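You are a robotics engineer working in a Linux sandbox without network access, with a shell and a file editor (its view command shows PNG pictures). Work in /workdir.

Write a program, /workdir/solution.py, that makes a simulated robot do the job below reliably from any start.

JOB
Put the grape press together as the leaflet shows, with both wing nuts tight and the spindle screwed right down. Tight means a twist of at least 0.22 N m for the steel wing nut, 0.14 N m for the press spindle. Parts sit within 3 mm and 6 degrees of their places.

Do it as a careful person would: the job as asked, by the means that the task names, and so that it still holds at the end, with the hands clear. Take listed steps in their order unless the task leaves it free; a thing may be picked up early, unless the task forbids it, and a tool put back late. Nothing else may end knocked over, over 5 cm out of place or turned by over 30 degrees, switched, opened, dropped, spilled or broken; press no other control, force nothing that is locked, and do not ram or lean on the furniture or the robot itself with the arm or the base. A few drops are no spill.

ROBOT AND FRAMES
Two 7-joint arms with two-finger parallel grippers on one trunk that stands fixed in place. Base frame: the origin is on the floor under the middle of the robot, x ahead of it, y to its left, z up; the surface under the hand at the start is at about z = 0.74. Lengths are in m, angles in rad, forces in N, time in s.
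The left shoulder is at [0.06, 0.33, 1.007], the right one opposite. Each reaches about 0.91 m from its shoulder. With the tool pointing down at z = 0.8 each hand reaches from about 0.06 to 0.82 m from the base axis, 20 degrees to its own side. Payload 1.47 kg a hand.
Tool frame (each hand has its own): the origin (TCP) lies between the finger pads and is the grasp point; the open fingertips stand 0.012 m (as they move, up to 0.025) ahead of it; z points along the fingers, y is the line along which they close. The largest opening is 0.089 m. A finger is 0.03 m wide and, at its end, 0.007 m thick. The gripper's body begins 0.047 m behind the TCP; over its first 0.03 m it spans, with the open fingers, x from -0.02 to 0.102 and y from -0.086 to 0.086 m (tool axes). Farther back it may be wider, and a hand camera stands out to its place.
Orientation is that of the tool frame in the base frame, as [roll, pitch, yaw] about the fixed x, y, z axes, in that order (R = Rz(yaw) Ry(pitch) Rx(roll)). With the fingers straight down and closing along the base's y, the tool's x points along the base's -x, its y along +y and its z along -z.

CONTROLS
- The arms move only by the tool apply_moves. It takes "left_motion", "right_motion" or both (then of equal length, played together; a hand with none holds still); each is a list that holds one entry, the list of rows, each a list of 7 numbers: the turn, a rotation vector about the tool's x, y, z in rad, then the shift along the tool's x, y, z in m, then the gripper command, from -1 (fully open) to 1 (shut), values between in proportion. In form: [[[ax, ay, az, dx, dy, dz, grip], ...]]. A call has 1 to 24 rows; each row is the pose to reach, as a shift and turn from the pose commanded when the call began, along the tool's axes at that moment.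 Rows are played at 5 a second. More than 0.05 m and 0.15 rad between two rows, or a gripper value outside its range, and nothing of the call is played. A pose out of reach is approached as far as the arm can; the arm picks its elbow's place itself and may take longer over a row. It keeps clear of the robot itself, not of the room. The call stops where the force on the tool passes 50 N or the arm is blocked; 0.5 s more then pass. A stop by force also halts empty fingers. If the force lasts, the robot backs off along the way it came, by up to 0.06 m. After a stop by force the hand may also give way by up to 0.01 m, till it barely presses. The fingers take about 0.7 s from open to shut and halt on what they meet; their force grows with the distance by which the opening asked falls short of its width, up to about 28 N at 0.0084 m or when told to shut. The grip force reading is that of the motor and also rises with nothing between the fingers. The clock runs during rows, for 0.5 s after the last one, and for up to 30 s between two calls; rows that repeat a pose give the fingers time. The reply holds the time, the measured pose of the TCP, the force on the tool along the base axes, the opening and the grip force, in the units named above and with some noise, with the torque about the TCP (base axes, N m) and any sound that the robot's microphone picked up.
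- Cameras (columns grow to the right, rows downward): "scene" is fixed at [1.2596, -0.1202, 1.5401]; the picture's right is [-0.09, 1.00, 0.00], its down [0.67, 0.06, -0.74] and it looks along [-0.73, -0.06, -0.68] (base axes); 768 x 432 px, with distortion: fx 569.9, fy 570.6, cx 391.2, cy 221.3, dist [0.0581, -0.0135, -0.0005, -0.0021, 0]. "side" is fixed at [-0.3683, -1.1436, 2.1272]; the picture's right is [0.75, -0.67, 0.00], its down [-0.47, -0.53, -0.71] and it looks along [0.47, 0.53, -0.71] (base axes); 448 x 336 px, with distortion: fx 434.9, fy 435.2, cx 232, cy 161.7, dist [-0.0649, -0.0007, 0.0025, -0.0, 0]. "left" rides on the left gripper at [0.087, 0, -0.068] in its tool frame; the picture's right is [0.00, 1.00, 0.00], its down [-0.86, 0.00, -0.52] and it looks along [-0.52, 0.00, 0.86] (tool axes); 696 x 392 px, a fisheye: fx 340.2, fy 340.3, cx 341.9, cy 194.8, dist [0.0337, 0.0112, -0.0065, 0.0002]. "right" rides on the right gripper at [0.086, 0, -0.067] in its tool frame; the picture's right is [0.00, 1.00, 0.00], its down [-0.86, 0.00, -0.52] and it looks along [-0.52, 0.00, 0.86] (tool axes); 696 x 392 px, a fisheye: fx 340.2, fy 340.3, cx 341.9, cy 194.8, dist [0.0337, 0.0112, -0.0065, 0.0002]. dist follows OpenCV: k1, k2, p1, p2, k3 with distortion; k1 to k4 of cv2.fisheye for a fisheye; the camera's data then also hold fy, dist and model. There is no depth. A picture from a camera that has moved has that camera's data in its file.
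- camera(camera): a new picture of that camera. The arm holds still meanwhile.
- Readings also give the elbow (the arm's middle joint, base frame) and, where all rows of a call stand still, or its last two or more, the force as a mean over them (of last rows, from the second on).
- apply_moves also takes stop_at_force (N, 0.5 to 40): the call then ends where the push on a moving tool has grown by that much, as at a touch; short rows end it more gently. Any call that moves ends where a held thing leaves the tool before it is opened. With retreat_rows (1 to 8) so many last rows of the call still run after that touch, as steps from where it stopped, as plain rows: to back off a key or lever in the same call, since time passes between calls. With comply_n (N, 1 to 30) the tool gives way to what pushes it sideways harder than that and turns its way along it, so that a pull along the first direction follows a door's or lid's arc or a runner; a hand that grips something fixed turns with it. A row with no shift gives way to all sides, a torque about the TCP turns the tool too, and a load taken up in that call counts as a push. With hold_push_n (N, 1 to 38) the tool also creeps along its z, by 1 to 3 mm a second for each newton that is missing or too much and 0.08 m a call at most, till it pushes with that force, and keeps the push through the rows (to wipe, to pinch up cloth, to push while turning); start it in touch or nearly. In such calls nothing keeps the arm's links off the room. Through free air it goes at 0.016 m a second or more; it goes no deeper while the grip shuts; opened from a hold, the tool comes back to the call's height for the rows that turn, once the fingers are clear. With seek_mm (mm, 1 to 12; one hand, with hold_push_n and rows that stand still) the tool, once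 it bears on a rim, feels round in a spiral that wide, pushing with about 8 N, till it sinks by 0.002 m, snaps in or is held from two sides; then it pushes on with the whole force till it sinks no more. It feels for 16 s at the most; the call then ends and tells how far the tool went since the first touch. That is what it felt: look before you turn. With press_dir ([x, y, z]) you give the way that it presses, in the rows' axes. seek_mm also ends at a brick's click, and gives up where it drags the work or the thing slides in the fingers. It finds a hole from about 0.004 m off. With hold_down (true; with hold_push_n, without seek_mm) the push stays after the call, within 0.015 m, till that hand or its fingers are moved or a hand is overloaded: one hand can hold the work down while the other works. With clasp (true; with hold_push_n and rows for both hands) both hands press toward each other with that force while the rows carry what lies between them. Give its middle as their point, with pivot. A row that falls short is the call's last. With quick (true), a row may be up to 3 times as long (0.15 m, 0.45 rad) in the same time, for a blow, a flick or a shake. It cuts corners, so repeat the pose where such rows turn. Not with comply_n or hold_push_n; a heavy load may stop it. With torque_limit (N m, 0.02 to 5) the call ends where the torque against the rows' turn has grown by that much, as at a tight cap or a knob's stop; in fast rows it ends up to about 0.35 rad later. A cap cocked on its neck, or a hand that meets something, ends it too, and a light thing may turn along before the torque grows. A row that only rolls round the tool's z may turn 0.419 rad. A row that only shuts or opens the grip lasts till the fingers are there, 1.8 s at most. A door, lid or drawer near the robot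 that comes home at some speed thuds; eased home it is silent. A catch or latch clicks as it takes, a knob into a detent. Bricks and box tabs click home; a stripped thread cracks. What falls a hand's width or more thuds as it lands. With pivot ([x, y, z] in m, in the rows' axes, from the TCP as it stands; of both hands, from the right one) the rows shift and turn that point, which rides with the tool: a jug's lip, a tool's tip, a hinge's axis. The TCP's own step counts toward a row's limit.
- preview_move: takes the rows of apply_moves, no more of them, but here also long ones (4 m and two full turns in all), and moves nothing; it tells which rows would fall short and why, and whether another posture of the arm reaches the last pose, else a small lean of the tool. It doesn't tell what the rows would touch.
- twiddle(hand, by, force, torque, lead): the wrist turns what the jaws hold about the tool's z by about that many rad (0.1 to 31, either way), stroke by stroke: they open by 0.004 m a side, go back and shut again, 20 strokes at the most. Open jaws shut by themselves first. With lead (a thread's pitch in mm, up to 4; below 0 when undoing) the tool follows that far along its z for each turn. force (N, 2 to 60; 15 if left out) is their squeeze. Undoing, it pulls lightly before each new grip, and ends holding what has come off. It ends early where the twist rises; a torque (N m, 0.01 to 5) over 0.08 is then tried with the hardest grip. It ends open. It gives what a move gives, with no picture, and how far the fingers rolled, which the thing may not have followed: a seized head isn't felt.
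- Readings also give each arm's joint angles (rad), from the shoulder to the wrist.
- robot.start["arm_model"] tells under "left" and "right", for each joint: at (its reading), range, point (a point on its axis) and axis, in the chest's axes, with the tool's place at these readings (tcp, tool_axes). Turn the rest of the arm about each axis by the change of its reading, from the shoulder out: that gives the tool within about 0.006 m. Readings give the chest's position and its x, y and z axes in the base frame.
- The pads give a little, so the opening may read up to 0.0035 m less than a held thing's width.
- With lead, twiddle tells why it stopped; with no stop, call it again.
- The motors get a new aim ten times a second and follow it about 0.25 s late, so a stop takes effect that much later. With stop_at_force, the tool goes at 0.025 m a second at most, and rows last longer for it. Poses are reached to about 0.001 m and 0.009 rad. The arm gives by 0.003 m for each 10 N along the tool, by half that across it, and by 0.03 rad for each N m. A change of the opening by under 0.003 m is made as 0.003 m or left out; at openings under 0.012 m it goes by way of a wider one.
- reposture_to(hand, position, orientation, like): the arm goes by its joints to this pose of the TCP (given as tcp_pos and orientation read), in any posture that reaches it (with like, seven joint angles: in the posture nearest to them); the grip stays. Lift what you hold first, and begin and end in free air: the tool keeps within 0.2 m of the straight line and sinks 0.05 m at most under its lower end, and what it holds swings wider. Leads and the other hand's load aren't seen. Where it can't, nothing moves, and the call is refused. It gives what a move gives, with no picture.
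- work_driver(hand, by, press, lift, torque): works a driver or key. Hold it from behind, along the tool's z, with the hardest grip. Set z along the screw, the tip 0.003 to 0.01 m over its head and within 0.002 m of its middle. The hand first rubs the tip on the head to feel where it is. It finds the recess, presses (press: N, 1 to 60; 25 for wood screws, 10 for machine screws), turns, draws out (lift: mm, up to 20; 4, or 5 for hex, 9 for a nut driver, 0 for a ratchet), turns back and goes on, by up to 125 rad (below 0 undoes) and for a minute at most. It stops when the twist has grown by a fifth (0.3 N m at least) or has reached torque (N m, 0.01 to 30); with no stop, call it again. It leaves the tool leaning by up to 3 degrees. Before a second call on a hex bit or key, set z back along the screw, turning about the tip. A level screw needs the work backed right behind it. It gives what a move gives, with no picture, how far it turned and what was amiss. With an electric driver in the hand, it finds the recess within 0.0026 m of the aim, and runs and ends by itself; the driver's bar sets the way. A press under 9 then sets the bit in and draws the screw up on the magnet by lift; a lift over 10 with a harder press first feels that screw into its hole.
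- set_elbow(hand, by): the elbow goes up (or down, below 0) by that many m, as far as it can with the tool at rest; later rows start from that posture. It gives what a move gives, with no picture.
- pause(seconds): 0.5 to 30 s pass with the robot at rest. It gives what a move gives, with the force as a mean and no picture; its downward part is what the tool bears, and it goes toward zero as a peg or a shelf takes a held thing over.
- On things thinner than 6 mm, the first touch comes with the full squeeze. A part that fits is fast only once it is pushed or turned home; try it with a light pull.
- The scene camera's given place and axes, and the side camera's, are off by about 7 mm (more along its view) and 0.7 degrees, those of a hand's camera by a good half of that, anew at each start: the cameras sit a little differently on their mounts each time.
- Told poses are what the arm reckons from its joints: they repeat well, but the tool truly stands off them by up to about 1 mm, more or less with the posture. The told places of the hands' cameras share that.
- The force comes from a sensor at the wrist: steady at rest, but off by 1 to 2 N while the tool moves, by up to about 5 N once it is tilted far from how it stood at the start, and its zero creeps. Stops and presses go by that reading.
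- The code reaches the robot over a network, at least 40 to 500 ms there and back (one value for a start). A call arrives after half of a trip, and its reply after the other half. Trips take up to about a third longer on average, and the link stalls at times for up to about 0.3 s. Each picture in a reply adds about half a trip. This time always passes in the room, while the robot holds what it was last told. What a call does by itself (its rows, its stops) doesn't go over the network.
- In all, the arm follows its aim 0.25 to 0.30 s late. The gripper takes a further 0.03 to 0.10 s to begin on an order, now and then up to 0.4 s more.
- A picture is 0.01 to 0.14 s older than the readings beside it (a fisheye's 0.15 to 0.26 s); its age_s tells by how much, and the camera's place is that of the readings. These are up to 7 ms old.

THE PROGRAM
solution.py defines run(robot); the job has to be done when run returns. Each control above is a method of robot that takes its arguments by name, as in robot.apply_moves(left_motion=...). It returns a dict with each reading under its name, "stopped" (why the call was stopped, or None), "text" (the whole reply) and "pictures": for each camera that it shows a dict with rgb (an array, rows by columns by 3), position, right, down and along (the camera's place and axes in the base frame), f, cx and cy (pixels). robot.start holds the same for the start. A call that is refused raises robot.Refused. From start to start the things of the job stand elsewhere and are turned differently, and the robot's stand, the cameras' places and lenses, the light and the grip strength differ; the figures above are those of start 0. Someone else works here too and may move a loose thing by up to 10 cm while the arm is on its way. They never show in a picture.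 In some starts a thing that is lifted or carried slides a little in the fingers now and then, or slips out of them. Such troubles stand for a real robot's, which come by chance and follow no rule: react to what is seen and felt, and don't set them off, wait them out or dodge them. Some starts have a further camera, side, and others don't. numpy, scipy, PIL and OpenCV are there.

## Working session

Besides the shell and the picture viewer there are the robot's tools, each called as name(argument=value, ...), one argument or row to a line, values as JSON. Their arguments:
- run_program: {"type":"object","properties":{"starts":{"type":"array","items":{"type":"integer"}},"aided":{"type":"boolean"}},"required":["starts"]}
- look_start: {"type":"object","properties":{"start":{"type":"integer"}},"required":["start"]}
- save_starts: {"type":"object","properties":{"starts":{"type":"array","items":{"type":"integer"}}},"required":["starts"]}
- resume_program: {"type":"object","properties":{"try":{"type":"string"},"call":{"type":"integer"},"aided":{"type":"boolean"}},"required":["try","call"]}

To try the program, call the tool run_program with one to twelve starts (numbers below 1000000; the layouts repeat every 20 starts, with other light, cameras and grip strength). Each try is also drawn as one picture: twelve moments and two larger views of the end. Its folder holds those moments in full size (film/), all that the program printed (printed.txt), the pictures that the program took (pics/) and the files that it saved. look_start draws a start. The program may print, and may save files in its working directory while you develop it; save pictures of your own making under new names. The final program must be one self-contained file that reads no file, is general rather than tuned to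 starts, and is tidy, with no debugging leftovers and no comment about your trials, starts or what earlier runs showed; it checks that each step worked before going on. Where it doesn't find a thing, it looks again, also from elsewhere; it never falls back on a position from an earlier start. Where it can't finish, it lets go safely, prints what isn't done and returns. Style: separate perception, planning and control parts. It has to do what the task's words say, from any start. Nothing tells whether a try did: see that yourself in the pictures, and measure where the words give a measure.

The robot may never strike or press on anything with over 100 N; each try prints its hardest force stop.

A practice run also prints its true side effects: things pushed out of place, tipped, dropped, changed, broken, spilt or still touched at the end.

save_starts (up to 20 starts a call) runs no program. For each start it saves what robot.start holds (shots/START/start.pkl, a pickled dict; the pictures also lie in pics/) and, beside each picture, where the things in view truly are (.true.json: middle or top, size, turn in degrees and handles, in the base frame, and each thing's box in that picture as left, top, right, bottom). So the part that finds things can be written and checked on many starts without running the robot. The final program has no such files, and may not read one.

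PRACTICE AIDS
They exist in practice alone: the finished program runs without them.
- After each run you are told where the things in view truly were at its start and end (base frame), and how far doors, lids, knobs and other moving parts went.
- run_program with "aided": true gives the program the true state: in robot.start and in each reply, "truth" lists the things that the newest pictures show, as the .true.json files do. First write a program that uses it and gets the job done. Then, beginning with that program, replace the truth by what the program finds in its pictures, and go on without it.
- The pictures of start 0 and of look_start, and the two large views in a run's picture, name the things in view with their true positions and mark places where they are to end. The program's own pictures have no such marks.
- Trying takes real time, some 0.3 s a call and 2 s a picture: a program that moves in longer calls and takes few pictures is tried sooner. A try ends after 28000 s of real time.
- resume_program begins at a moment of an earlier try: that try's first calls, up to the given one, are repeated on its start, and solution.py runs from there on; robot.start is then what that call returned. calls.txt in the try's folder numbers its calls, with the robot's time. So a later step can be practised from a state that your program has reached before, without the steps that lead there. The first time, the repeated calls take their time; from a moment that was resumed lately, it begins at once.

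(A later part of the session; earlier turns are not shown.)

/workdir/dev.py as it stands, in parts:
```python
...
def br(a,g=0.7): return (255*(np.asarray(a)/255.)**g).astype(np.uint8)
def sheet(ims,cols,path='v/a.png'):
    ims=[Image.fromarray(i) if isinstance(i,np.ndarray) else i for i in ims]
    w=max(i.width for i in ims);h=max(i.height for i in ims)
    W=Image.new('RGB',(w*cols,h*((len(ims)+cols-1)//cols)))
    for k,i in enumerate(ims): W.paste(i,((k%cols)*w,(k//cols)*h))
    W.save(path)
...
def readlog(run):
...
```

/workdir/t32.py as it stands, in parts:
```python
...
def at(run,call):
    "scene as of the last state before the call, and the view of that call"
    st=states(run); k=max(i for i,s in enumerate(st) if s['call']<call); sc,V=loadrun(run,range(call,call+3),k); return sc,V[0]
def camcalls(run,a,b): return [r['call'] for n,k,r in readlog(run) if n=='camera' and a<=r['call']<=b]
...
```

```bash
cd /workdir; grep -A16 "take yoke" runs/029_start130/notes.txt | cut -c1-170; echo; grep -A9 "take yoke" runs/031_start58/notes.txt | cut -c1-170; cat t32.py; cat dev.py; sed -n 1,40p runs/029_start121/printed.txt | cut -c1-200
```

```text
  take yoke right grip 0 cost 0.5 rating 0.77 moved [0.143 0.36  0.   ] t 1066.8 j3 -0.3 call 403
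    pinch gap 0.0003 width 0.0341 [-0.14  0.17  0.36]
    in hand 0.75 [ 0.545 -0.001  1.234] [-0.     0.07  -0.008]
    base 0.80 [ 0.026  0.162 -0.342]
  [409] apply_moves stopped in row 12 (right hand): the force on the tool changed by as mu 
    lowered gap 0.0191 [ 0.1  0.  -5. ]
  [410] apply_moves stopped in row 2 (right hand): it sank and bears again, or is held fro {'the right tool went since the first touch': [-0.0005, 0.0016, -0.0157]}
  [411] apply_moves stopped in row 4 (right hand): the force on the tool changed by as muc 
    sought gap 0.0035 [ 1.4  0.9 -4.9]
    seated? 0.70 [0.101 0.329 0.992] [ 0.004  0.002 -0.001]
  located wing nut 0.62 [ 0.645 -0.341  0.749] up [-0.  1. -0.] was [ 0.645 -0.341  0.749] t 1117.2
  take wing nut right grip 6 cost 9.7 rating 0.55 moved [-0.341  0.395 -0.   ] t 1131.4 j3 -0.8 call 424
    pinch gap -0.0003 width 0.0480 [0.34 0.22 0.19]
    in hand 0.91 [-0.513  0.128  0.236] [0.    0.003 0.006]
  [430] apply_moves stopped in row 8 (right hand): the force on the tool changed by as muc 
    set down gap 0.0012 [0.2 0.1 0.1]
  take wing nut left grip 4 cost 5.3 rating 0.64 moved [ 2.184 -3.457 -0.   ] t 1167.6 j3 2.1 call 437

  take yoke left grip 0 cost 0.1 rating 0.70 moved [ 1.794 -0.602  0.   ] t 1292.8 j3 0.6 call 489
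    pinch gap 0.0001 width 0.0340 [0.63 0.31 0.62]
    in hand 0.73 [ 0.785 -0.031 -1.566] [-0.    -0.011 -0.007]
    base 0.69 [ 1.007 -0.948 -0.084]
  [495] apply_moves stopped in row 12 (left hand): the force on the tool changed by as muc 
    lowered gap 0.0161 [ 0.7  0.4 -5. ]
    seated? 0.62 [ 0.205 -1.1   -1.021] [-0.002 -0.004  0.007]
  located wing nut 0.51 [ 0.73  -0.181  0.749] up [0. 1. 0.] was [ 0.73  -0.181  0.749] t 1334.6
  take wing nut left grip 4 cost 6.5 rating 0.62 moved [-0.437 -0.782 -0.   ] t 1352.0 j3 0.4 call 511
    pinch gap 0.0001 width 0.0480 [-0.06  0.42  0.56]
from dev import *
def at(run,call):
    "scene as of the last state before the call, and the view of that call"
    st=states(run); k=max(i for i,s in enumerate(st) if s['call']<call); sc,V=loadrun(run,range(call,call+3),k); return sc,V[0]
def camcalls(run,a,b): return [r['call'] for n,k,r in readlog(run) if n=='camera' and a<=r['call']<=b]
if __name__=='__main__':
  ims=[]
  for n,c in ((1,235),(1,247),(1,260),(0,238),(2,323),(3,282)):
    run=f'runs/024_start{n}'; sc,v=at(run,camcalls(run,c+1,c+9)[0]); ims.append(overlay(v,[sc.base],1))
  sheet(ims,2)
  ims=[]
  for n,c in ((0,431),(0,448),(2,323),(3,421),(3,282),(2,302)):
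    run=f'runs/024_start{n}'; sc,v=at(run,c); t=min(sc.loose(NUT),key=lambda t:apart(t.frame,v.tool)); r,f=find_closely(sc,v,t)
    ims+=[draw(v,[Body(NUT.solids,f,RESTING)],size=300,dots=d,pad=25) for d in (0,1)]
  sheet(ims,4,'v/b.png')
"""dev helpers: loads the src parts into this namespace"""
import glob, json, pickle, os, sys, time
from PIL import Image, ImageDraw
for _f in sorted(glob.glob('/workdir/src/p*.py')):
    exec(compile(open(_f).read(), _f, 'exec'))
def note(*w): print(*w)
np.set_printoptions(precision=4, suppress=True, linewidth=160)
def br(a,g=0.7): return (255*(np.asarray(a)/255.)**g).astype(np.uint8)
def sheet(ims,cols,path='v/a.png'):
    ims=[Image.fromarray(i) if isinstance(i,np.ndarray) else i for i in ims]
    w=max(i.width for i in ims);h=max(i.height for i in ims)
    W=Image.new('RGB',(w*cols,h*((len(ims)+cols-1)//cols)))
    for k,i in enumerate(ims): W.paste(i,((k%cols)*w,(k//cols)*h))
    W.save(path)
def picture(path):
    path=path.replace('.png','').replace('.json','')
    d=json.load(open(path+'.json')); d['rgb']=np.array(Image.open(path+'.png').convert('RGB')); return d
def draw(view,bodies,k=3,size=None,g=0.7,pad=12,dots=True):
    uv=[view.project(carry(b.seen_frame(view),b.outline(view)[0])) for b in bodies]
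    allp=np.concatenate(uv)
    if len(allp)==0: allp=np.array([[0,0],[695,391]])
    lo=(allp.min(0)-pad).astype(int); hi=(allp.max(0)+pad).astype(int)
    if size:
        c=(lo+hi)/2; h=int(max(hi-lo)/2); lo=(c-h).astype(int); hi=lo+2*h; k=size/(2*h)
    im=Image.fromarray(br(view.rgb,g)).crop((*lo,*hi)); im=im.resize((int(round(im.width*k)),int(round(im.height*k))),Image.BICUBIC); d=ImageDraw.Draw(im)
    if dots:
      for i,p in enumerate(uv):
        for u,v in (p-lo+0.5)*k: d.rectangle((u-0.5,v-0.5,u+0.5,v+0.5),fill=[(0,255,0),(0,255,255),(255,255,0),(255,0,255)][i%4])
    return im
def energy(solids,frames_views,step=0.0015):
    "sum of edge contrast on the model's outline"
    tot=0;n=0
    for frame,v in frames_views:
        b=Body(solids,frame,np.ones(6),step=step); P,T=b.outline(v)
        if not len(P): continue
        P=carry(frame,P);T=T@frame[:3,:3].T
        a=v.project(P); nn=unit(v.project(P+1e-4*T)-a)[:,::-1]*(1,-1)
        ch=(v.read(v.tone,(a+nn*0.7)[None])-v.read(v.tone,(a-nn*0.7)[None]))[0]
        m=ch.mean(-1); c=np.sqrt(m**2+3*np.sum((ch-m[:,None])**2,-1))
        tot+=np.sum(c/(c+0.3)); n+=len(c)
    return tot/max(n,1)
def tune(make,dims,frames_views,span=0.002,rounds=2,keys=None):
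    "coordinate search of dimensions"
    dims=dict(dims)
    for r in range(rounds):
        for k in keys or dims:
            xs=dims[k]+np.linspace(-span,span,9)/(1+2*r)
            e=np.array([energy(make(**{**dims,k:x}),frames_views) for x in xs]); i=int(e.argmax())
            x=xs[i]
            if 0<i<8: x+=(xs[1]-xs[0])*0.5*(e[i-1]-e[i+1])/(e[i-1]-2*e[i]+e[i+1])
            dims[k]=round(float(x),5)
    return dims
def readlog(run):
    out=[]; f=open(f'{run}/log.pkl','rb')
    while True:
        try: out.append(pickle.load(f))
        except EOFError: break
    files=sorted(glob.glob(f'{run}/pics/*.png'),key=lambda p:int(os.path.basename(p).split('_')[0]))
    by={}
    for p in files: by.setdefault(p.split('_')[-1][:-4],[]).append(p)
    for name,kw,rep in out:
        for c,p in rep.get('pictures',{}).items(): p['file']=by[c].pop(0) if by.get(c) else None
    return out
def logviews(run,mounts=None,sel=None):
    "list of (call index, side, View)"
    mounts=mounts or {'left':Mount(),'right':Mount()}; out=[]; last=None
    for i,(name,kw,rep) in enumerate(readlog(run)):
        if 'left_tcp_pos' in rep: last=rep
        for c,p in rep.get('pictures',{}).items():
            if c in mounts and (sel is None or i in sel):
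                p=dict(p); p['rgb']=np.array(Image.open(p['file']).convert('RGB'))
                tool=pose(last[c+'_tcp_pos'],Rotation.from_euler('xyz',last[c+'_orientation']).as_matrix())
                v=View(p,mounts[c],tool,placed(finger_screens(last[c+'_width']),tool)); v.opening=last[c+'_width']; v.call=i; v.side=c; out.append(v)
    return out
def logviews(run,mounts=None,sel=None,cam=None):
    "Views of a run; view.tool from the camera's place"
    mounts=mounts or {'left':Mount(),'right':Mount()}; out=[]; last=None
    L=readlog(run)
    files=sorted(glob.glob(f'{run}/pics/*.png'),key=lambda p:int(os.path.basename(p).split('_')[0]))
    for c in ('left','right'):
        ps=[r['pictures'][c] for n,k,r in L if c in r.get('pictures',{})]; fs=[f for f in files if f.endswith(c+'.png')]
        for p,f in zip(ps[::-1],fs[::-1]): p['file']=f
    for i,(name,kw,rep) in enumerate(L):
        if 'left_tcp_pos' in rep: last=rep
        for c,p in rep.get('pictures',{}).items():
            call=rep.get('call',i)
            if c in mounts and (sel is None or call in sel) and p.get('file'):
                p=dict(p); p['rgb']=np.array(Image.open(p['file']).convert('RGB'))
                tool=pose(last[c+'_tcp_pos'],Rotation.from_euler('xyz',last[c+'_orientation']).as_matrix())
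                v=View(p,mounts[c],tool,[]); v.reading=tool
                if cam: v.tool=v.told@inverse(cam[c])
                v.screens=placed(finger_screens(last[c+'_width']),v.tool); v.opening=last[c+'_width']; v.call=call; v.side=c; out.append(v)
    return out
def states(run):
    f=open(f'{run}/states.pkl','rb'); st=[]
    def un(x):
        if isinstance(x,tuple): return np.array(x[1])
        if isinstance(x,list): return [un(v) for v in x]
        if isinstance(x,dict): return {k:un(v) for k,v in x.items()}
        return x
    while True:
        try: st.append(un(pickle.load(f)))
        except EOFError: return st
KINDS={k.name:k for k in list(globals().values()) if isinstance(k,Kind)}
def loadrun(run,sel=None,state=-1):
    "scene and views, calibrated as in the run's state"
    S=states(run)[state]; M={};cam={}
    for h,d in zip(('left','right'),S['arms']):
        M[h]=Mount(); M[h].error=d['error']; a=object.__new__(Arm); a.pairs=d['pairs']; cam[h]=a.camera_on_tool()
    sc=Scene(); sc.ground=S['ground'].astype(np.float32)
    for n,f,done in S['things']: t=Thing(KINDS[n],f); t.fitted=done; sc.things.append(t)
    return sc,logviews(run,M,sel,cam)
def truth(n):
    T={}
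    for f in glob.glob(f'/workdir/shots/{n%20}/pics/*.true.json'):
        for t in json.load(open(f))['things']: T[(t['name'],tuple(t['centre']))]=t
    return list(T.values())
def survey(n,run='022'):
    "views by side, tool poses as the program would have them"
    M={'left':Mount(),'right':Mount()}; S=states(f'runs/{run}_start{n}')[0]; cam={}
    for h,d in zip(('left','right'),S['arms']):
        a=object.__new__(Arm); a.pairs=d['pairs']; cam[h]=a.camera_on_tool()
    V=[v for v in logviews(f'runs/{run}_start{n}',M,None,cam) if 0<v.call<=S['call']]
    return M,V
def calsurvey(n):
    M,V=survey(n); f,e=pickle.load(open(f'/workdir/v/cal{n}.pkl','rb'))
    for h in M: M[h].error=e[h]
    return f,M,V
def overlay(view,things,k=1,g=0.7):
    im=Image.fromarray(br(view.rgb,g)); im=im.resize((int(im.width*k),int(im.height*k)),Image.BICUBIC); d=ImageDraw.Draw(im)
    for i,t in enumerate(things):
        p=view.project(visible_edges(placed(t.kind.solids,t.frame),view.eye,0.004,view.screens)[0])
        for u,v in (p[view.inside(p)]+0.5)*k: d.point((u,v),fill=[(0,255,0),(0,255,255),(255,255,0),(255,0,255)][i%4])
    return im
def loadscene(n):
    sc=Scene(); sc.things=[Thing(KINDS[k],f) for k,f in pickle.load(open(f'/workdir/v/scene{n}.pkl','rb'))]; return sc
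def closeup(V,kind,frame,count=3,size=200,dots=True,screens=()):
    pts=carry(frame,kind.core); vs=sorted([v for v in V if v.inside(v.project(pts),10).all() and not any(s.hides(pts,v.eye).any() for s in v.screens)],key=lambda v:np.linalg.norm(v.eye-pts.mean(0)))[:count]
    return [draw(v,[Body(kind.solids,frame,np.ones(6),screens=screens)],size=size,dots=dots) for v in vs]+[Image.new('RGB',(size,size))]*(count-len(vs))
Trouble: the stave is not seen in its place
Trouble: the stave is not seen in its place
Trouble: the stave slipped out of the fingers
Trouble: the hoop slipped out of the fingers
Trouble: no grip reaches the hoop
Trouble: no grip reaches the hoop
Trouble: no grip reaches the hoop
Trouble: no grip reaches the hoop
Trouble: no grip reaches the hoop
Trouble: no grip reaches the hoop
GAVE UP the hoop could not be fitted
Trouble: the collar does not go into its place
Trouble: the collar slipped out of the fingers
Trouble: the collar slipped out of the fingers
Trouble: the collar does not go into its place
Trouble: the collar does not go into its place
Trouble: the collar slipped out of the fingers
Trouble: the collar does not go into its place
GAVE UP the collar could not be fitted
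Trouble: the yoke slipped out of the fingers
Trouble: the yoke slipped out of the fingers
Trouble: the yoke slipped out of the fingers
Trouble: the yoke slipped out of the fingers
Trouble: the yoke slipped out of the fingers
Trouble: the yoke slipped out of the fingers
Trouble: the yoke slipped out of the fingers
GAVE UP the yoke could not be fitted
Not done: 1 x yoke, 2 x wing nut, 1 x spindle
```

```bash
cd /workdir; cat > t64.py <<'EOF'
from t32 import *
for run,a,b in (('029_start121',518,526),('029_start130',405,412),('031_start58',491,497),('031_start52',0,0)):
    print(run)
    for n,k,r in readlog('runs/'+run):
        if a<=r['call']<=b and 'left_tcp_pos' in r:
            side='left' if 'left_motion' in k or k.get('camera')=='left' else 'right'
            R=Rotation.from_euler('xyz',r[side+'_orientation']).as_matrix()
            print(r['call'],n,{x:y for x,y in k.items() if 'motion' not in x},np.array(r[side+'_tcp_pos']),'F',np.array(r[side+'_wrist_force'])@R,'T',np.array(r[side+'_ft_torque'])@R,r[side+'_width'],(r['stopped'] or '')[:150])
ims=[]
for run,c in (('029_start121',521),('029_start130',408),('031_start58',494),('029_start121',528)):
    k=camcalls('runs/'+run,c-1,c+6)[0]; sc,v=at('runs/'+run,k); ims.append(Image.fromarray(br(v.rgb)))
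sheet(ims,2)
EOF
python3 t64.py
```

```text
029_start121
518 apply_moves {} [ 0.4747 -0.0209  0.7682] F [ 0.7636  0.74   -0.2989] T [ 0.0274 -0.0323  0.0301] 0.0346 
519 apply_moves {} [ 0.4746 -0.021   0.7958] F [ 0.7238 -0.9595  4.9006] T [-0.1394 -0.109  -0.0099] 0.0346 
520 apply_moves {} [ 0.6743 -0.0984  0.956 ] F [ 0.3263 -0.4832  5.3   ] T [-0.0697 -0.0307  0.0004] 0.0346 
522 apply_moves {'stop_at_force': 5.0} [ 0.6753 -0.1016  0.9286] F [ 0.7316 -0.6164  3.6118] T [-0.0709  0.0298  0.0488] 0.0339 stopped in row 11 (right hand): the force on the tool changed by as much as was asked; the commanded pose now lies on the row's line, as far along as 
523 apply_moves {'hold_push_n': 5.0, 'seek_mm': 2, 'press_dir': [-0.018998856853967315, -0.00459180849862368, 0.9998089611185502]} [ 0.6722 -0.1005  0.9283] F [-1.7106 -2.4567  1.9101] T [-0.0839 -0.1333  0.2205] 0.0339 
524 apply_moves {'stop_at_force': 5.0} [ 0.6731 -0.1005  0.9282] F [-1.8558 -0.1693  3.8193] T [-0.0785 -0.1012 -0.04  ] 0.0339 stopped in row 4 (right hand): the force on the tool changed by as much as was asked; the commanded pose now lies on the row's line, as far along as t
525 apply_moves {} [ 0.6717 -0.1005  0.9296] F [-0.6889  1.9864 13.6081] T [-0.1903 -0.1151 -0.2677] 0.0346 
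526 apply_moves {} [ 0.6743 -0.0991  0.9688] F [ 0.5025 -0.7984  0.0051] T [-0.1295 -0.0803 -0.0129] 0.0 stopped in row 4 (right hand): the held thing left the tool; the commanded pose is now the measured one
029_start130
405 apply_moves {} [ 0.4098 -0.11    0.7678] F [ 0.2307 -0.4852 -0.4017] T [ 0.0162 -0.0993  0.0396] 0.0341 
406 apply_moves {} [ 0.41   -0.1106  0.7954] F [0.1523 0.8021 5.2013] T [ 0.0805 -0.0052 -0.01  ] 0.0341 
407 apply_moves {} [ 0.5739 -0.1496  0.9559] F [0.2102 0.2092 5.3993] T [ 0.03   -0.0199 -0.02  ] 0.0341 
409 apply_moves {'stop_at_force': 5.0} [ 0.5741 -0.1482  0.9266] F [0.3508 0.0721 4.9882] T [ 0.0405  0.0403 -0.143 ] 0.0341 stopped in row 12 (right hand): the force on the tool changed by as much as was asked; the commanded pose now lies on the row's line, as far along as 
410 apply_moves {'hold_push_n': 5.0, 'seek_mm': 2, 'press_dir': [0.06994284733753275, -0.005578928099719889, 0.9975353997064849]} [ 0.5739 -0.1465  0.911 ] F [1.2786 1.7133 3.3481] T [-0.0302 -0.0008 -0.1473] 0.0344 stopped in row 2 (right hand): it sank and bears again, or is held from two sides; the commanded pose is now the measured one
411 apply_moves {'stop_at_force': 5.0} [ 0.5742 -0.1465  0.911 ] F [1.5682 1.4185 4.7232] T [ 0.0172 -0.0408 -0.093 ] 0.0344 stopped in row 4 (right hand): the force on the tool changed by as much as was asked; the commanded pose now lies on the row's line, as far along as t
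412 apply_moves {} [ 0.5741 -0.1465  0.911 ] F [ 0.1017  0.299  -0.0156] T [ 0.0382 -0.0104 -0.0153] 0.044 
031_start58
491 apply_moves {} [ 0.4373 -0.0084  0.7681] F [-0.25   -0.9151 -0.6001] T [-0.1624  0.0413 -0.0203] 0.034 
492 apply_moves {} [ 0.4368 -0.0087  0.7961] F [-0.5769 -0.6234  4.9999] T [-0.0852  0.0955 -0.0203] 0.034 
493 apply_moves {} [0.6234 0.0002 0.9568] F [-0.4952 -0.6788  4.9035] T [-0.0794  0.0805 -0.0101] 0.034 
495 apply_moves {'stop_at_force': 5.0} [0.6241 0.0001 0.9214] F [-0.4614 -0.6733  4.9984] T [-0.0691  0.0906 -0.0112] 0.0344 stopped in row 12 (left hand): the force on the tool changed by as much as was asked; the commanded pose now lies on the row's line, as far along as t
496 apply_moves {} [0.6243 0.0002 0.9219] F [-0.3979 -0.4987 -0.6025] T [-0.0593  0.0606 -0.011 ] 0.044 
497 apply_moves {} [0.6233 0.0011 0.972 ] F [-0.4035 -0.6973 -0.3017] T [-0.0993  0.071  -0.0015] 0.044 
031_start52
0 start {} [ 0.4381 -0.1488  1.0695] F [0. 0. 0.] T [0. 0. 0.] 0.0887 
```

View /workdir/v/a.png

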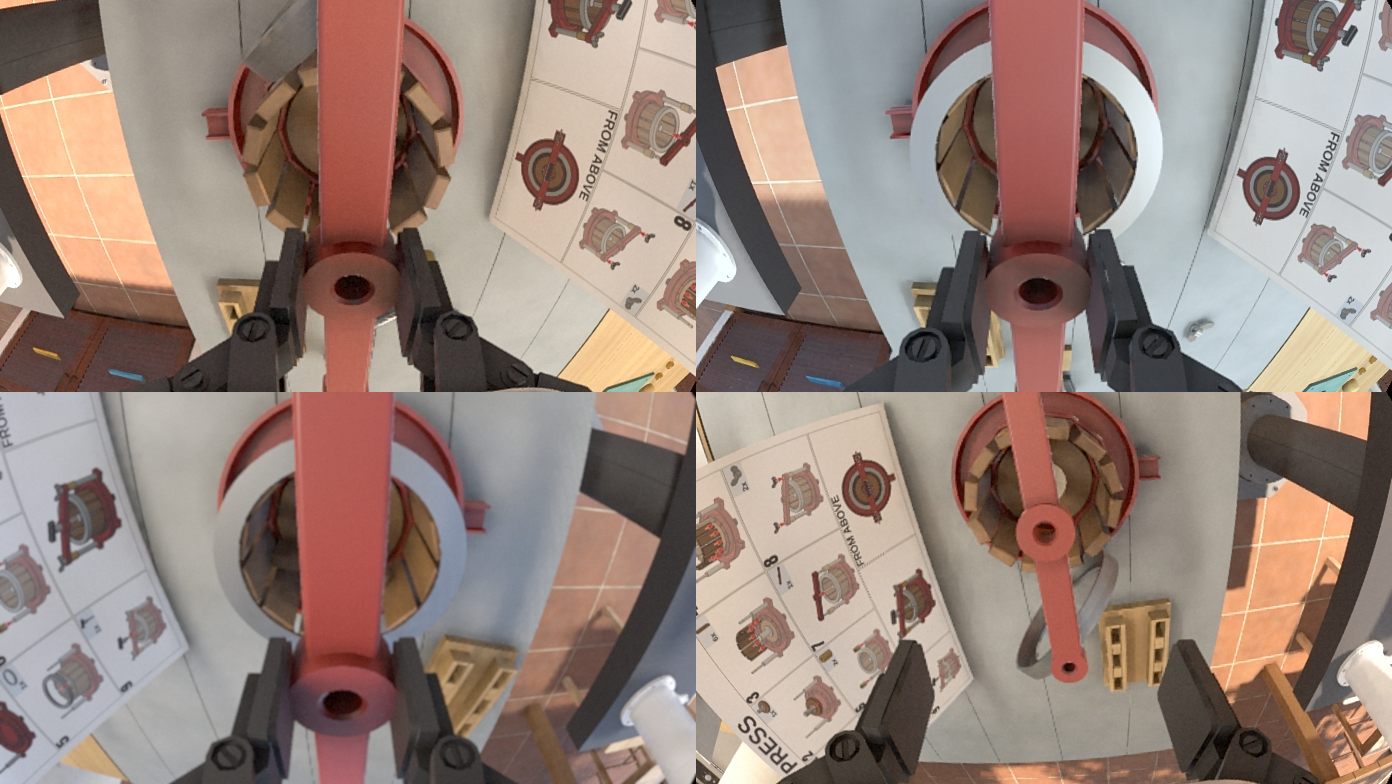

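```bash
cd /workdir; cat src/p1_geometry.py src/p3a_views.py
```

```text
# ======================================================================================================================
# Geometry: poses and simple solids
# ======================================================================================================================

X, Y, Z = np.eye(3)
CORNERS = np.array(list(itertools.product((0, 1), repeat=3)))


def turned(vector):
    return Rotation.from_rotvec(vector).as_matrix()


def rotation_vector(matrix):
    return Rotation.from_matrix(matrix[:3, :3]).as_rotvec()


def pose(position=(0, 0, 0), rotation=None):
    result = np.eye(4)
    result[:3, 3] = position
    if rotation is not None:
        result[:3, :3] = rotation
    return result


def shift(x=0.0, y=0.0, z=0.0):
    return pose((x, y, z))


def turn(axis, angle):
    return pose(rotation=turned(axis * angle))


def inverse(frame):
    return pose(-frame[:3, 3] @ frame[:3, :3], frame[:3, :3].T)


def carry(frame, points):
    return np.asarray(points, float) @ frame[:3, :3].T + frame[:3, 3]


def yaw_of(frame):
    return math.atan2(frame[1, 0], frame[0, 0])


def wrap(angle, period=2 * math.pi):
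    return (angle + period / 2) % period - period / 2


def unit(vectors):
    return vectors / (np.linalg.norm(vectors, axis=-1, keepdims=True) + 1e-12)


def apart(first, second):
    """Level distance between two poses."""
    return float(np.linalg.norm(first[:2, 3] - second[:2, 3]))


def between(start, end, stride=0.04, twist=0.13):
    """Poses along the straight way from start (left out) to end."""
    offset, rotation = end[:3, 3] - start[:3, 3], rotation_vector(inverse(start) @ end)
    count = max(1, math.ceil(max(np.linalg.norm(offset) / stride, np.linalg.norm(rotation) / twist)))
    return [pose(start[:3, 3] + offset * share, start[:3, :3] @ turned(rotation * share))
            for share in np.arange(1, count + 1) / count]


def few(items, count):
    """So many of the items, evenly picked."""
    return items[np.linspace(0, len(items) - 1, count).round().astype(int)]


def spaced(start, end, step):
    """Points spread along a line, and its direction at each."""
    count = max(1, round(float(np.linalg.norm(end - start)) / step))
    share = (np.arange(count)[:, None] + 0.5) / count
    return start + share * (end - start), np.tile(unit(end - start), (count, 1))


class Solid:
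    """A convex outline drawn out along z from low to high, perhaps with a bore, placed by a frame.

    lines names the edges that show in pictures: t(op), b(ottom), s(ide), and the bore's top h(ole) and f(oot).
    """

    def __init__(self, low, high, frame, lines):
        self.low, self.high, self.lines = low, high, lines
        self.frame = np.eye(4) if frame is None else frame
        self.back = inverse(self.frame)

    def placed(self, frame, lines=None):
        other = object.__new__(type(self))
        other.__dict__.update(self.__dict__)
        Solid.__init__(other, self.low, self.high, frame @ self.frame, self.lines if lines is None else lines)
        return other

    def distance(self, points):
        """Signed distance of points from the surface."""
        local = carry(self.back, points)
        side = self.level_distance(local[..., :2])
        end = np.maximum(self.low - local[..., 2], local[..., 2] - self.high)
        return np.hypot(np.maximum(side, 0), np.maximum(end, 0)) + np.minimum(np.maximum(side, end), 0)

    def hides(self, points, eye):
        """Which of the points the solid hides from the eye."""
        start = carry(self.back, points)
        way = carry(self.back, eye) - start
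        way[np.abs(way) < 1e-9] = 1e-9
        ends = (np.array([self.low, self.high]) - start[:, 2:]) / way[:, 2:]
        enter, leave = self.level_span(start[:, :2], way[:, :2], False)
        enter = np.maximum(np.maximum(enter, ends.min(1)), 0)
        leave = np.minimum(np.minimum(leave, ends.max(1)), 1)
        hidden = leave > enter
        if self.bore:
            bore_enter, bore_leave = self.level_span(start[:, :2], way[:, :2], True)
            hidden &= (bore_enter > enter) | (bore_leave < leave)
        return hidden

    def skin(self, step):
        """Points spread over the side and both ends."""
        rim = self.rim(False, step)[0]
        if isinstance(self, Prism):
            rim = np.r_[rim, self.corners]
        middle = rim.mean(0)
        inner = self.rim(True, step)[0] if self.bore else middle[None]
        across = float(np.linalg.norm(rim - inner[0], axis=1).min())
        share = np.linalg.norm(inner - middle, axis=1).mean() / np.linalg.norm(rim - middle, axis=1).mean()
        face = np.concatenate([middle + (rim - middle) * scale for scale in np.linspace(share, 1, 2 + int(across / step / 1.5))])
        heights = np.linspace(self.low, self.high, 2 + int((self.high - self.low) / step))
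        return carry(self.frame, np.concatenate([rim + Z * height for height in heights[1:-1]]
                                                + [face + Z * self.low, face + Z * self.high]))

    def edges(self, eye, step):
        """Points on the edges that face the eye, their directions, and a way from each into the solid."""
        eye = carry(self.back, eye)
        found = [(np.zeros((0, 3)),) * 3]
        for letter, inner, height, up in (("t", False, self.high, 1), ("b", False, self.low, -1),
                                          ("h", True, self.high, 1), ("f", True, self.low, -1)):
            if letter in self.lines and (self.bore or not inner):
                points, along = self.rim(inner, step)
                points = points + Z * height
                outward = np.cross(along, Z) * (-1 if inner else 1)
                seen = (np.sum((eye - points) * outward, 1) > 0) | ((eye[2] - height) * up > 0)
                found.append((points[seen], along[seen], -outward[seen] - Z * up))
        if "s" in self.lines:
            for foot, inward in self.uprights(eye):
                points, along = spaced(foot + Z * self.low, foot + Z * self.high, step)
                found.append((points, along, np.tile(inward, (len(points), 1))))
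        points, along, inward = (np.concatenate(part) for part in zip(*found))
        return carry(self.frame, points), along @ self.back[:3, :3], inward @ self.back[:3, :3]


class Cylinder(Solid):
    def __init__(self, radius, low, high, frame=None, bore=0.0, lines="tbsh"):
        super().__init__(low, high, frame, lines)
        self.radius, self.bore = radius, bore

    def level_distance(self, points):
        radius = np.linalg.norm(points, axis=-1)
        return np.maximum(radius - self.radius, self.bore - radius) if self.bore else radius - self.radius

    def level_span(self, start, way, inner):
        square, mixed = np.sum(way * way, 1), np.sum(start * way, 1)
        root = mixed ** 2 - square * (np.sum(start * start, 1) - (self.bore if inner else self.radius) ** 2)
        half = np.where(root > 0, np.sqrt(np.abs(root)) / square, -1e9)
        return -mixed / square - half, -mixed / square + half

    def rim(self, inner, step):
        radius = self.bore if inner else self.radius
        angles = np.linspace(0, 2 * math.pi, max(12, round(2 * math.pi * radius / step)), endpoint=False)
        outward = np.stack([np.cos(angles), np.sin(angles), 0 * angles], 1)
        return outward * radius, np.cross(Z, outward)

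    def uprights(self, eye):
        distance = math.hypot(eye[0], eye[1])
        if distance <= self.radius:
            return []
        angles = math.atan2(eye[1], eye[0]) + np.array([1, -1]) * math.acos(self.radius / distance)
        return [(way * self.radius, -way) for way in np.stack([np.cos(angles), np.sin(angles), [0, 0]], 1)]


class Prism(Solid):
    """Its corners run anticlockwise; a bore is the same outline, scaled by that factor."""

    def __init__(self, corners, low, high, frame=None, bore=0.0, lines="tbsh"):
        super().__init__(low, high, frame, lines)
        self.corners, self.bore = np.c_[np.array(corners, float), np.zeros(len(corners))], bore
        self.normals = unit(np.cross(np.roll(self.corners, -1, 0) - self.corners, Z))[:, :2]
        self.offsets = np.sum(self.normals * self.corners[:, :2], 1)
        self.radius = float(np.linalg.norm(self.corners, axis=1).max())

    def level_distance(self, points):
        along = points @ self.normals.T
        outer = (along - self.offsets).max(-1)
        return np.maximum(outer, -(along - self.offsets * self.bore).max(-1)) if self.bore else outer

    def level_span(self, start, way, inner):
        rate = way @ self.normals.T
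        rate[np.abs(rate) < 1e-12] = 1e-12
        meets = (self.offsets * (self.bore if inner else 1) - start @ self.normals.T) / rate
        return np.where(rate < 0, meets, -1e9).max(1), np.where(rate > 0, meets, 1e9).min(1)

    def rim(self, inner, step):
        corners = self.corners * (self.bore if inner else 1)
        sides = [spaced(a, b, step) for a, b in zip(corners, np.roll(corners, -1, 0))]
        return tuple(np.concatenate(part) for part in zip(*sides))

    def uprights(self, eye):
        facing = self.normals @ eye[:2] > self.offsets
        inward = -unit(np.c_[self.normals + np.roll(self.normals, 1, 0), np.zeros(len(facing))])
        return [(self.corners[i], inward[i]) for i in np.flatnonzero(facing | np.roll(facing, 1))]


def box(xs, ys, zs, frame=None, lines="tbs"):
    (x0, x1), (y0, y1) = (sorted(span) if np.ndim(span) else (-span, span) for span in (xs, ys))
    return Prism([(x0, y0), (x1, y0), (x1, y1), (x0, y1)], zs[0], zs[1], frame, lines=lines)


def placed(solids, frame, lines=None):
    return [solid.placed(frame, lines) for solid in solids]


def visible_edges(solids, eye, step, screens=()):
    """Points and directions of the solids' edges that neither the solids nor the screens hide from the eye."""
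    parts = [solid.edges(eye, step) for solid in solids]
    owner = np.concatenate([np.full(len(part[0]), index) for index, part in enumerate(parts)])
    points, along, inward = (np.concatenate(part) for part in zip(*parts))
    probes, seen = points + 0.0002 * inward, np.ones(len(points), bool)
    for index, solid in enumerate(itertools.chain(solids, screens)):
        seen &= ~solid.hides(probes, eye) | (owner == index)
    return points[seen], along[seen], inward[seen]


# ======================================================================================================================
# Perception: pictures, and the fitting of models to their edges
# ======================================================================================================================

class Mount:
    """How a hand camera truly sits, against its told place: a shift and a turn in the camera's axes."""

    def __init__(self):
        self.error = np.zeros(6)
        self.doubt = np.array([0.005, 0.005, 0.008, 0.008, 0.008, 0.008])


def told_place(picture):
    left, _, right = np.linalg.svd(np.array([picture["right"], picture["down"], picture["along"]], float).T)
    return pose(picture["position"], left @ right)


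class View:
    """A hand camera's picture, with the tool's pose and the solids of the hand that stand in its way."""

    def __init__(self, picture, mount, tool, screens):
        self.mount, self.tool, self.screens = mount, tool, screens
        self.rgb = np.asarray(picture["rgb"], np.uint8)
        self.told = told_place(picture)
        self.focal = np.array([picture["f"], picture["fy"]], float)
        self.middle = np.array([picture["cx"], picture["cy"]], float)
        self.lens = np.r_[1.0, picture["dist"]][::-1]
        self.size = np.array(self.rgb.shape[1::-1])
        self.tone = cv2.GaussianBlur(np.log(self.rgb.astype(np.float32) + 12), (0, 0), 0.6)

    @property
    def frame(self):
        return self.told @ pose(self.mount.error[:3], turned(self.mount.error[3:]))

    @property
    def eye(self):
        return self.frame[:3, 3]

    def project(self, points):
        local = carry(inverse(self.frame), points)
        radius = np.hypot(local[..., 0], local[..., 1]) + 1e-12
        angle = np.minimum(np.arctan2(radius, local[..., 2]), 1.4)
        return local[..., :2] * (angle * np.polyval(self.lens, angle ** 2) / radius)[..., None] * self.focal + self.middle

    def rays(self, pixels):
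        flat = (np.asarray(pixels, float) - self.middle) / self.focal
        radius = angle = np.linalg.norm(flat, axis=-1, keepdims=True) + 1e-12
        for _ in range(8):
            angle = radius / np.polyval(self.lens, angle ** 2)
        return np.concatenate([flat * np.sin(angle) / radius, np.cos(angle)], -1) @ self.frame[:3, :3].T

    def inside(self, pixels, margin=4):
        return (np.all((pixels > margin) & (pixels < self.size - 1 - margin), -1)
                & (np.linalg.norm(pixels - self.middle, axis=-1) < 375))

    @staticmethod
    def read(image, pixels):
        pixels = np.asarray(pixels, np.float32)
        return cv2.remap(image, pixels[..., 0], pixels[..., 1], cv2.INTER_LINEAR, borderMode=cv2.BORDER_REPLICATE)

    def find_edges(self, pixels, normals, reach):
        """Along each normal, the offset in pixels of the likeliest edge within reach, and its contrast."""
        steps = np.arange(-reach - 1.5, reach + 1.6, 0.5)
        tangents = normals[:, ::-1] * (1, -1)
        line = pixels[:, None] + steps[None, :, None] * normals[:, None]
        profile = sum(self.read(self.tone, line + side * tangents[:, None]) for side in (-1.2, 0, 1.2)) / 3
        change = profile[:, 4:] - profile[:, :-4]
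        bright = change.mean(-1)
        contrast = np.sqrt(bright ** 2 + 3 * np.sum((change - bright[..., None]) ** 2, -1))
        steps, before, here, after = steps[3:-3], contrast[:, :-2], contrast[:, 1:-1], contrast[:, 2:]
        merit = np.where((here > before) & (here >= after), here / (here + 0.15), 0) * np.exp(-(steps / reach) ** 2)
        best = np.arange(len(pixels)), merit.argmax(1)
        fraction = (before[best] - after[best]) / np.minimum(before[best] - 2 * here[best] + after[best], -1e-6) / 2
        return steps[best[1]] + 0.5 * np.clip(fraction, -0.5, 0.5), np.where(merit[best] > 0, here[best], 0)


class Body:
    """A model and its pose. doubt tells how far it may shift along, and turn about, its own axes.

    The pose of a body that is in_hand is given in the tool's frame.
    """

    def __init__(self, solids, frame, doubt, in_hand=False, screens=(), step=0.002):
        self.solids, self.frame, self.in_hand, self.screens, self.step = solids, frame, in_hand, screens, step
        self.doubt = np.maximum(np.array(doubt, float), 1e-7)
        self.support, self.count = 0.0, 0

    def outline(self, view):
        """The edge points, in the body's frame, that the view should show, and their directions."""
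        frame = self.seen_frame(view)
        screens = placed(list(self.screens) + view.screens, inverse(frame))
        points, along, _ = visible_edges(self.solids, carry(inverse(frame), view.eye), self.step, screens)
        keep = view.inside(view.project(carry(frame, points)))
        return points[keep], along[keep]

    def seen_frame(self, view):
        return view.tool @ self.frame if self.in_hand else self.frame


def edge_terms(body, view, outline, reach):
    """For a body's outline in a view: the misses in pixels, their weights, and their slopes by body and by mount."""
    frame, camera = body.seen_frame(view), view.frame
    points = carry(frame, outline[0])
    pixels = view.project(points)
    slopes = np.stack([view.project(points + 1e-5 * axis) - pixels for axis in (X, Y, Z)], -1) / 1e-5
    normals = unit(np.einsum("nij,nj->ni", slopes, outline[1] @ frame[:3, :3].T))[:, ::-1] * (1, -1)
    misses, contrast = view.find_edges(pixels, normals, reach)
    weights = np.clip((contrast - 0.02) / 0.1, 0, 1) * np.maximum(1 - (misses / (reach + 0.5)) ** 2, 0) ** 2
    pull = np.einsum("ni,nij->nj", normals, slopes)
    by_body, by_mount = (np.c_[pull @ f[:3, :3], np.cross(points - f[:3, 3], pull) @ f[:3, :3]] for f in (frame, camera))
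    return misses, weights, by_body, -by_mount


def fit(sightings, reaches=(4, 3, 2, 1.5, 1), mounts=()):
    """Moves the bodies, and the mounts that are given, till the models' edges lie on those in the pictures.

    sightings is a list of (body, view). Afterwards each body's support is the share of its outline that was found.
    """
    bodies = list(dict.fromkeys(body for body, _ in sightings))
    slots = {entry: 6 * index + np.arange(6) for index, entry in enumerate([*bodies, *mounts])}
    stiffness = np.concatenate([entry.doubt for entry in slots]) ** -2.0
    moved = np.concatenate([np.zeros(6 * len(bodies))] + [mount.error for mount in mounts])
    outlines = []
    for stage, reach in enumerate(reaches):
        if stage % 2 == 0:
            outlines = [(body, view, body.outline(view)) for body, view in sightings]
            outlines = [entry for entry in outlines if len(entry[2][0])]
        for _ in range(3):
            matrix, vector = np.diag(stiffness), -stiffness * moved
            for body in bodies:
                body.support, body.count = 0.0, 0
            for body, view, outline in outlines:
                misses, weights, slopes, by_mount = edge_terms(body, view, outline, reach)
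                body.support += float(np.sum(weights > 0.15))
                body.count += len(weights)
                where = slots[body]
                if view.mount in slots:
                    slopes, where = np.c_[slopes, by_mount], np.r_[where, slots[view.mount]]
                matrix[np.ix_(where, where)] += slopes.T @ (slopes * weights[:, None])
                vector[where] += slopes.T @ (weights * misses)
            step = np.linalg.solve(matrix, vector)
            moved += step
            for body in bodies:
                body.frame = body.frame @ pose(step[slots[body]][:3], turned(step[slots[body]][3:]))
            for mount in mounts:
                mount.error = moved[slots[mount]]
    for body in bodies:
        body.support /= max(body.count, 1)
```

```bash
cd /workdir; cat src/p3b_search.py src/p4a_kinematics.py; cat skip.py
```

```text
# ======================================================================================================================
# Perception: searching the pictures for a thing
# ======================================================================================================================

BINS = 8                    # edges are sorted by their direction
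UNKNOWN = 0.3               # what a point counts for that a picture cannot tell about


def disc(radius):
    return cv2.getStructuringElement(cv2.MORPH_ELLIPSE, (2 * radius + 1,) * 2)


def direction_bins(view, points, along):
    pixels = view.project(np.stack([points, points + 1e-4 * along]))
    way = pixels[1] - pixels[0]
    return pixels[0], np.round(np.arctan2(way[:, 1], way[:, 0]) * BINS / math.pi).astype(int) % BINS


def thin_edges(tone):
    """For each pixel, the strength of the edge that runs through it, and that edge's direction."""
    bright = tone.mean(-1, keepdims=True)
    layers = np.concatenate([bright, 1.7 * (tone - bright)], -1)
    dx, dy = (cv2.Sobel(layers, cv2.CV_32F, *order, scale=0.25) for order in ((1, 0), (0, 1)))
    xx, yy, xy = (np.sum(a * b, -1) for a, b in ((dx, dx), (dy, dy), (dx, dy)))
    contrast, across = np.sqrt((xx + yy + np.hypot(xx - yy, 2 * xy)) / 2), np.arctan2(2 * xy, xx - yy) / 2
    grid = np.moveaxis(np.indices(contrast.shape)[::-1], 0, -1)
    step = np.stack([np.cos(across), np.sin(across)], -1)
    ridge = (contrast >= View.read(contrast, grid + step)) & (contrast >= View.read(contrast, grid - step))
    noise = 2 * np.percentile(contrast, 30)
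    return ridge * np.clip((contrast - noise) / (contrast + 0.06), 0, 1), across + math.pi / 2


def hues_of(tone):
    """For each hue, how much each pixel has of it."""
    red, green, blue = np.moveaxis(cv2.GaussianBlur(tone, (0, 0), 1), -1, 0)
    ruddy = np.clip((red - 1.5 * green + 0.5 * blue - 0.2) / 0.2, 0, 1)
    tinted = np.clip((red - blue - 0.3) / 0.25, 0, 1)
    return np.array([1 - tinted, tinted * (1 - ruddy), tinted * ruddy])


class Clues:
    """What a view shows beyond the known things: edges by direction, hues, and how far it sees freely."""

    def __init__(self, view, things=()):
        self.view, self.spreads = view, {}
        self.depth = np.full(view.size[::-1], 9.0, np.float32)
        self.cover(np.concatenate([solid.skin(0.003) for solid in view.screens]), 0.003)
        self.depth[~view.inside(np.moveaxis(np.indices(self.depth.shape)[::-1], 0, -1))] = 0
        strength, direction = thin_edges(view.tone)
        self.edges = np.array([100 * strength * np.maximum(np.cos(2 * (direction - index * math.pi / BINS)), 0)
                               for index in range(BINS)], np.uint8)
        self.hues = (100 * hues_of(view.tone)).astype(np.uint8)
        self.explain(things)

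    def explain(self, things):
        """Takes note of what the things hide, and of the edges that are theirs."""
        view = self.view
        things = [thing for thing in things if view.inside(view.project(carry(thing.frame, few(thing.kind.skin, 40)))).any()]
        for thing in things:
            self.cover(carry(thing.frame, thing.kind.skin), thing.kind.step)
        explained = np.zeros_like(self.edges)
        for thing in things:
            points, along, _ = visible_edges(placed(thing.kind.solids, thing.frame), view.eye, 0.002)
            pixels, bins = direction_bins(view, points, along)
            seen = self.sees(points, pixels, 0.012)
            explained[(bins[seen], *pixels[seen].round().astype(int).T[::-1])] = 1
        for index in range(BINS) if things else ():
            known = cv2.dilate(explained[[index - 1, index, (index + 1) % BINS]].max(0), disc(2)) > 0
            self.edges[index][known] = np.minimum(self.edges[index][known], int(100 * UNKNOWN))
            self.spreads = {}

    def cover(self, points, step):
        """Enters a surface, given by points so far apart, into the depth map."""
        pixels, depth = self.view.project(points), np.linalg.norm(points - self.view.eye, axis=1)
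        inside = self.view.inside(pixels, 0)
        if inside.any():
            layer = np.full_like(self.depth, 9.0)
            np.minimum.at(layer, tuple(pixels[inside].round().astype(int).T[::-1]), depth[inside])
            radius = math.ceil(0.6 * step * self.view.focal[0] / np.median(depth[inside]))
            self.depth = np.minimum(self.depth, cv2.erode(layer, np.ones((2 * radius + 1,) * 2, np.uint8)))

    def indices(self, pixels):
        pixels = np.clip(pixels.round().astype(np.int32), 0, self.view.size - 1)
        return pixels[..., 1] * self.view.size[0] + pixels[..., 0]

    def sees(self, points, pixels, slack=0.006):
        return np.linalg.norm(points - self.view.eye, axis=-1) < self.depth.ravel()[self.indices(pixels)] + slack

    def layers(self, radius):
        """For each pixel, in percent: the edges spread by so many pixels, the hues, and that it is seen."""
        if radius not in self.spreads:
            self.spreads = dict(list(self.spreads.items())[-1:])
            edges = [cv2.blur(cv2.dilate(layer, disc(radius)), (radius // 2 * 2 + 1,) * 2) for layer in self.edges]
            self.spreads[radius] = np.stack([*edges, *self.hues, np.full_like(edges[0], 100)], -1).reshape(-1, BINS + 4)
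        return self.spreads[radius]

    def sample(self, points, radius):
        pixels = self.view.project(points)
        values = self.layers(radius)[self.indices(pixels)]
        values[~self.sees(points, pixels)] = [100 * UNKNOWN] * (BINS + 3) + [0]
        return values

    def rate(self, kind, frame):
        """How much of the thing shows, and how well the edges and the hues there bear the pose out."""
        points, along, _ = visible_edges(placed(kind.solids, frame), self.view.eye, 0.5 * kind.step)
        pixels, bins = direction_bins(self.view, points, along)
        seen = self.sees(points, pixels)
        if seen.sum() <= 0.3 * len(seen):
            return 0.0, 0.0, 0.0
        distance = np.linalg.norm(points.mean(0) - self.view.eye)
        edges = self.layers(2 if distance < 0.2 else 1)[self.indices(pixels[seen]), bins[seen]]
        core = carry(frame, kind.core)
        pixels = self.view.project(core)
        hues = self.hues[kind.hue].ravel()[self.indices(pixels[self.sees(core, pixels)])]
        return seen.mean() / distance ** 2, edges.mean() / 100, hues.sum() / max(100 * len(hues), 1)

    def worth(self, points):
        """How well the view shows these points."""
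        return float(np.mean(self.sees(points, self.view.project(points)) / np.linalg.norm(points - self.view.eye, axis=1) ** 2))


def best_clues(clues, points, count):
    ranked = sorted(((entry.worth(points), index) for index, entry in enumerate(clues)), reverse=True)[:count]
    return [clues[index] for worth, index in ranked if worth > 0.25 * ranked[0][0]]


def resting(kind, rotation):
    """The pose, so turned, in which the thing's middle is over the origin and its lowest point on the table."""
    middle = rotation @ kind.middle
    return pose((-middle[0], -middle[1], TABLE - (kind.skin @ rotation[2]).min()), rotation)


def lowest_point(kind, frame):
    """How high over the table the thing's lowest point is."""
    return float(carry(frame, kind.skin)[:, 2].min()) - TABLE


def match(kind, clues, centre, half, cell, rotations, rises=(0.0, 0.0)):
    """For each rotation, the best pose within half of centre and between the rises over the table, with its score."""
    frames = [shift(*centre[:2], rises[0]) @ resting(kind, rotation) for rotation in rotations]
    span = np.concatenate([carry(frame, kind.bounds[CORNERS, np.arange(3)]) for frame in frames])
    steps = np.array([round(half / cell)] * 2 + [0])
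    window = 2 * steps + 1 + (0, 0, round((rises[1] - rises[0]) / cell))
    low = span.min(0) - cell
    shape = np.ceil((span.max(0) - low) / cell).astype(int) + 1 + window
    grid = np.moveaxis(np.indices(shape[::-1], np.int16)[::-1], 0, -1)
    slabs = np.array_split(grid, min(1 + grid.size // 150000, len(grid)))
    volumes = []
    for entry in clues:
        radius = max(1, round(0.75 * cell * entry.view.focal[0] / np.linalg.norm(span.mean(0) - entry.view.eye)))
        volume = np.concatenate([entry.sample(low + cell * (slab - steps), radius) for slab in slabs])
        volume = np.ascontiguousarray(np.moveaxis(volume, -1, 0))
        volumes.append(np.lib.stride_tricks.sliding_window_view(volume, tuple(window[::-1]), (1, 2, 3)))

    def mean(volume, channels, points):
        cells = np.round((points - low) / cell).astype(int)
        return volume[(channels, *cells.T[::-1])].sum(0, np.uint16) / np.float32(100 * len(points))

    found = []
    for frame in frames:
        score, seen, back, core = 0, 0, inverse(frame), carry(frame, kind.core)
        for entry, volume in zip(clues, volumes):
            points, along = kind.sketch(carry(back, entry.view.eye))
            points = carry(frame, points)
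            score = score + 0.7 * mean(volume, direction_bins(entry.view, points, along @ frame[:3, :3].T)[1], points)
            score = score + 0.3 * mean(volume, BINS + kind.hue, core) - UNKNOWN
            seen = seen + mean(volume, BINS + 3, core[::3])
        score = UNKNOWN + score / (seen + 0.6)
        best = np.unravel_index(score.argmax(), score.shape)
        found.append((float(score[best]), pose(cell * (best[::-1] - steps)) @ frame))
    return found


# ======================================================================================================================
# Planning: what the arms reach
# ======================================================================================================================

def facing(position, heading, lean=0.0):
    """A tool pose with the fingers down and the camera looking along heading; lean swings the fingers that way."""
    return pose(position, turned(Z * heading) @ turned(-Y * lean) @ np.diag([-1.0, 1.0, -1.0]))


def heading_of(tool):
    return math.atan2(-tool[0, 1], tool[1, 1])


class Kinematics:
    """An arm's joints, from the model that the robot gives."""

    def __init__(self, model, chest):
        self.at = np.array(model["at"], float)
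        self.range = np.array(model["range"], float)
        self.points = carry(chest, model["point"])
        self.axes = unit(np.array(model["axis"], float) @ chest[:3, :3].T)
        self.tool = chest @ pose(model["tcp"], np.array(model["tool_axes"], float).T)
        self.shoulder = self.points[0]
        self.sense = float(np.sign(self.axes[0, 2]))
        self.length = float(np.sum(np.linalg.norm(np.diff(self.points[[1, 3, 5]], axis=0), axis=1)))
        wrist = carry(inverse(self.tool), self.points[5])
        self.hand_length, self.wrist_offset = -wrist[2], math.hypot(wrist[0], wrist[1])

    def slack(self, tool):
        """How far the arm is from being stretched out at this pose."""
        shoulder = carry(inverse(tool), self.shoulder)
        return self.length - math.hypot(math.hypot(shoulder[0], shoulder[1]) - self.wrist_offset, shoulder[2] + self.hand_length)

    def forward(self, joints):
        """The tool's pose, and each joint's point and axis."""
        frame, points, axes = np.eye(4), np.zeros((7, 3)), np.zeros((7, 3))
        for index, rotation in enumerate(Rotation.from_rotvec(self.axes * (joints - self.at)[:, None]).as_matrix()):
            point = self.points[index]
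            points[index], axes[index] = carry(frame, point), frame[:3, :3] @ self.axes[index]
            frame = frame @ pose(point - rotation @ point, rotation)
        return frame @ self.tool, points, axes

    def solve(self, tool):
        """Joint angles that reach the pose with the elbow up, or None."""
        out = tool[:3, 3] - 0.25 * tool[:3, 2] - self.shoulder
        joints = np.array([self.sense * math.atan2(out[1], out[0]), 0.1, 0, 1.7, 0, 1.4, 0])
        start = self.forward(joints)[0]
        joints[6] = self.sense * wrap(heading_of(start) - heading_of(tool))
        free = [0, 1, 3, 4, 5, 6]
        for _ in range(25):
            frame, points, axes = self.forward(joints)
            miss = np.r_[tool[:3, 3] - frame[:3, 3], 0.3 * rotation_vector(tool[:3, :3] @ frame[:3, :3].T)]
            if np.linalg.norm(miss) < 3e-4:
                joints[6] = wrap(joints[6])
                return joints
            slopes = np.c_[np.cross(axes, frame[:3, 3] - points), 0.3 * axes][free].T
            step = slopes.T @ np.linalg.solve(slopes @ slopes.T + 1e-4 * np.eye(6), miss)
            joints[free] += step * min(1.0, 0.6 / np.abs(step).max())
        return None

    def roll(self, joints):
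        """How far the last joint is turned about the tool's z."""
        return self.sense * joints[6]

    def cramped(self, joints):
        return min(np.min(joints - self.range[:, 0]), np.min(self.range[:, 1] - joints)) < 0.2

    def drawn_in(self, tool, bend=0.0):
        """The pose, drawn toward the shoulder as far as the arm needs."""
        way = turned(Z * bend) @ unit((self.shoulder - tool[:3, 3]) * (1, 1, 0))
        for _ in range(12):
            lack = 0.008 - self.slack(tool)
            if lack < 0.001:
                break
            tool = pose(way * lack) @ tool
        return tool

    def bearing(self, point):
        return math.atan2(point[1] - self.shoulder[1], point[0] - self.shoulder[0])

    def swing(self, start, goal):
        """Poses from start to goal, in half rows, turning whichever way round the wrist allows."""
        states = []
        for frame in (start, goal):
            tilt = unit(np.cross(-Z, frame[:3, 2])) * math.acos(np.clip(-frame[2, 2], -1, 1))
            bearing = self.bearing(frame[:3, 3] - self.hand_length * frame[:3, 2])
            heading = bearing + math.pi + wrap(heading_of(turned(-tilt) @ frame[:3, :3]) - bearing - math.pi)
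            states.append(np.r_[frame[:3, 3], tilt, heading])
        change = states[1] - states[0]
        rows = max(1, math.ceil(max(np.linalg.norm(change[:3]) / 0.04, np.linalg.norm(change[3:]) / 0.135)))
        return [pose(state[:3], turned(state[3:6])) @ facing((0, 0, 0), state[6]) for state in np.linspace(*states, 2 * rows + 1)]
_all_steps = leaflet_steps
def leaflet_steps():
    s = _all_steps(); return [s[4], s[5], s[7]]
```

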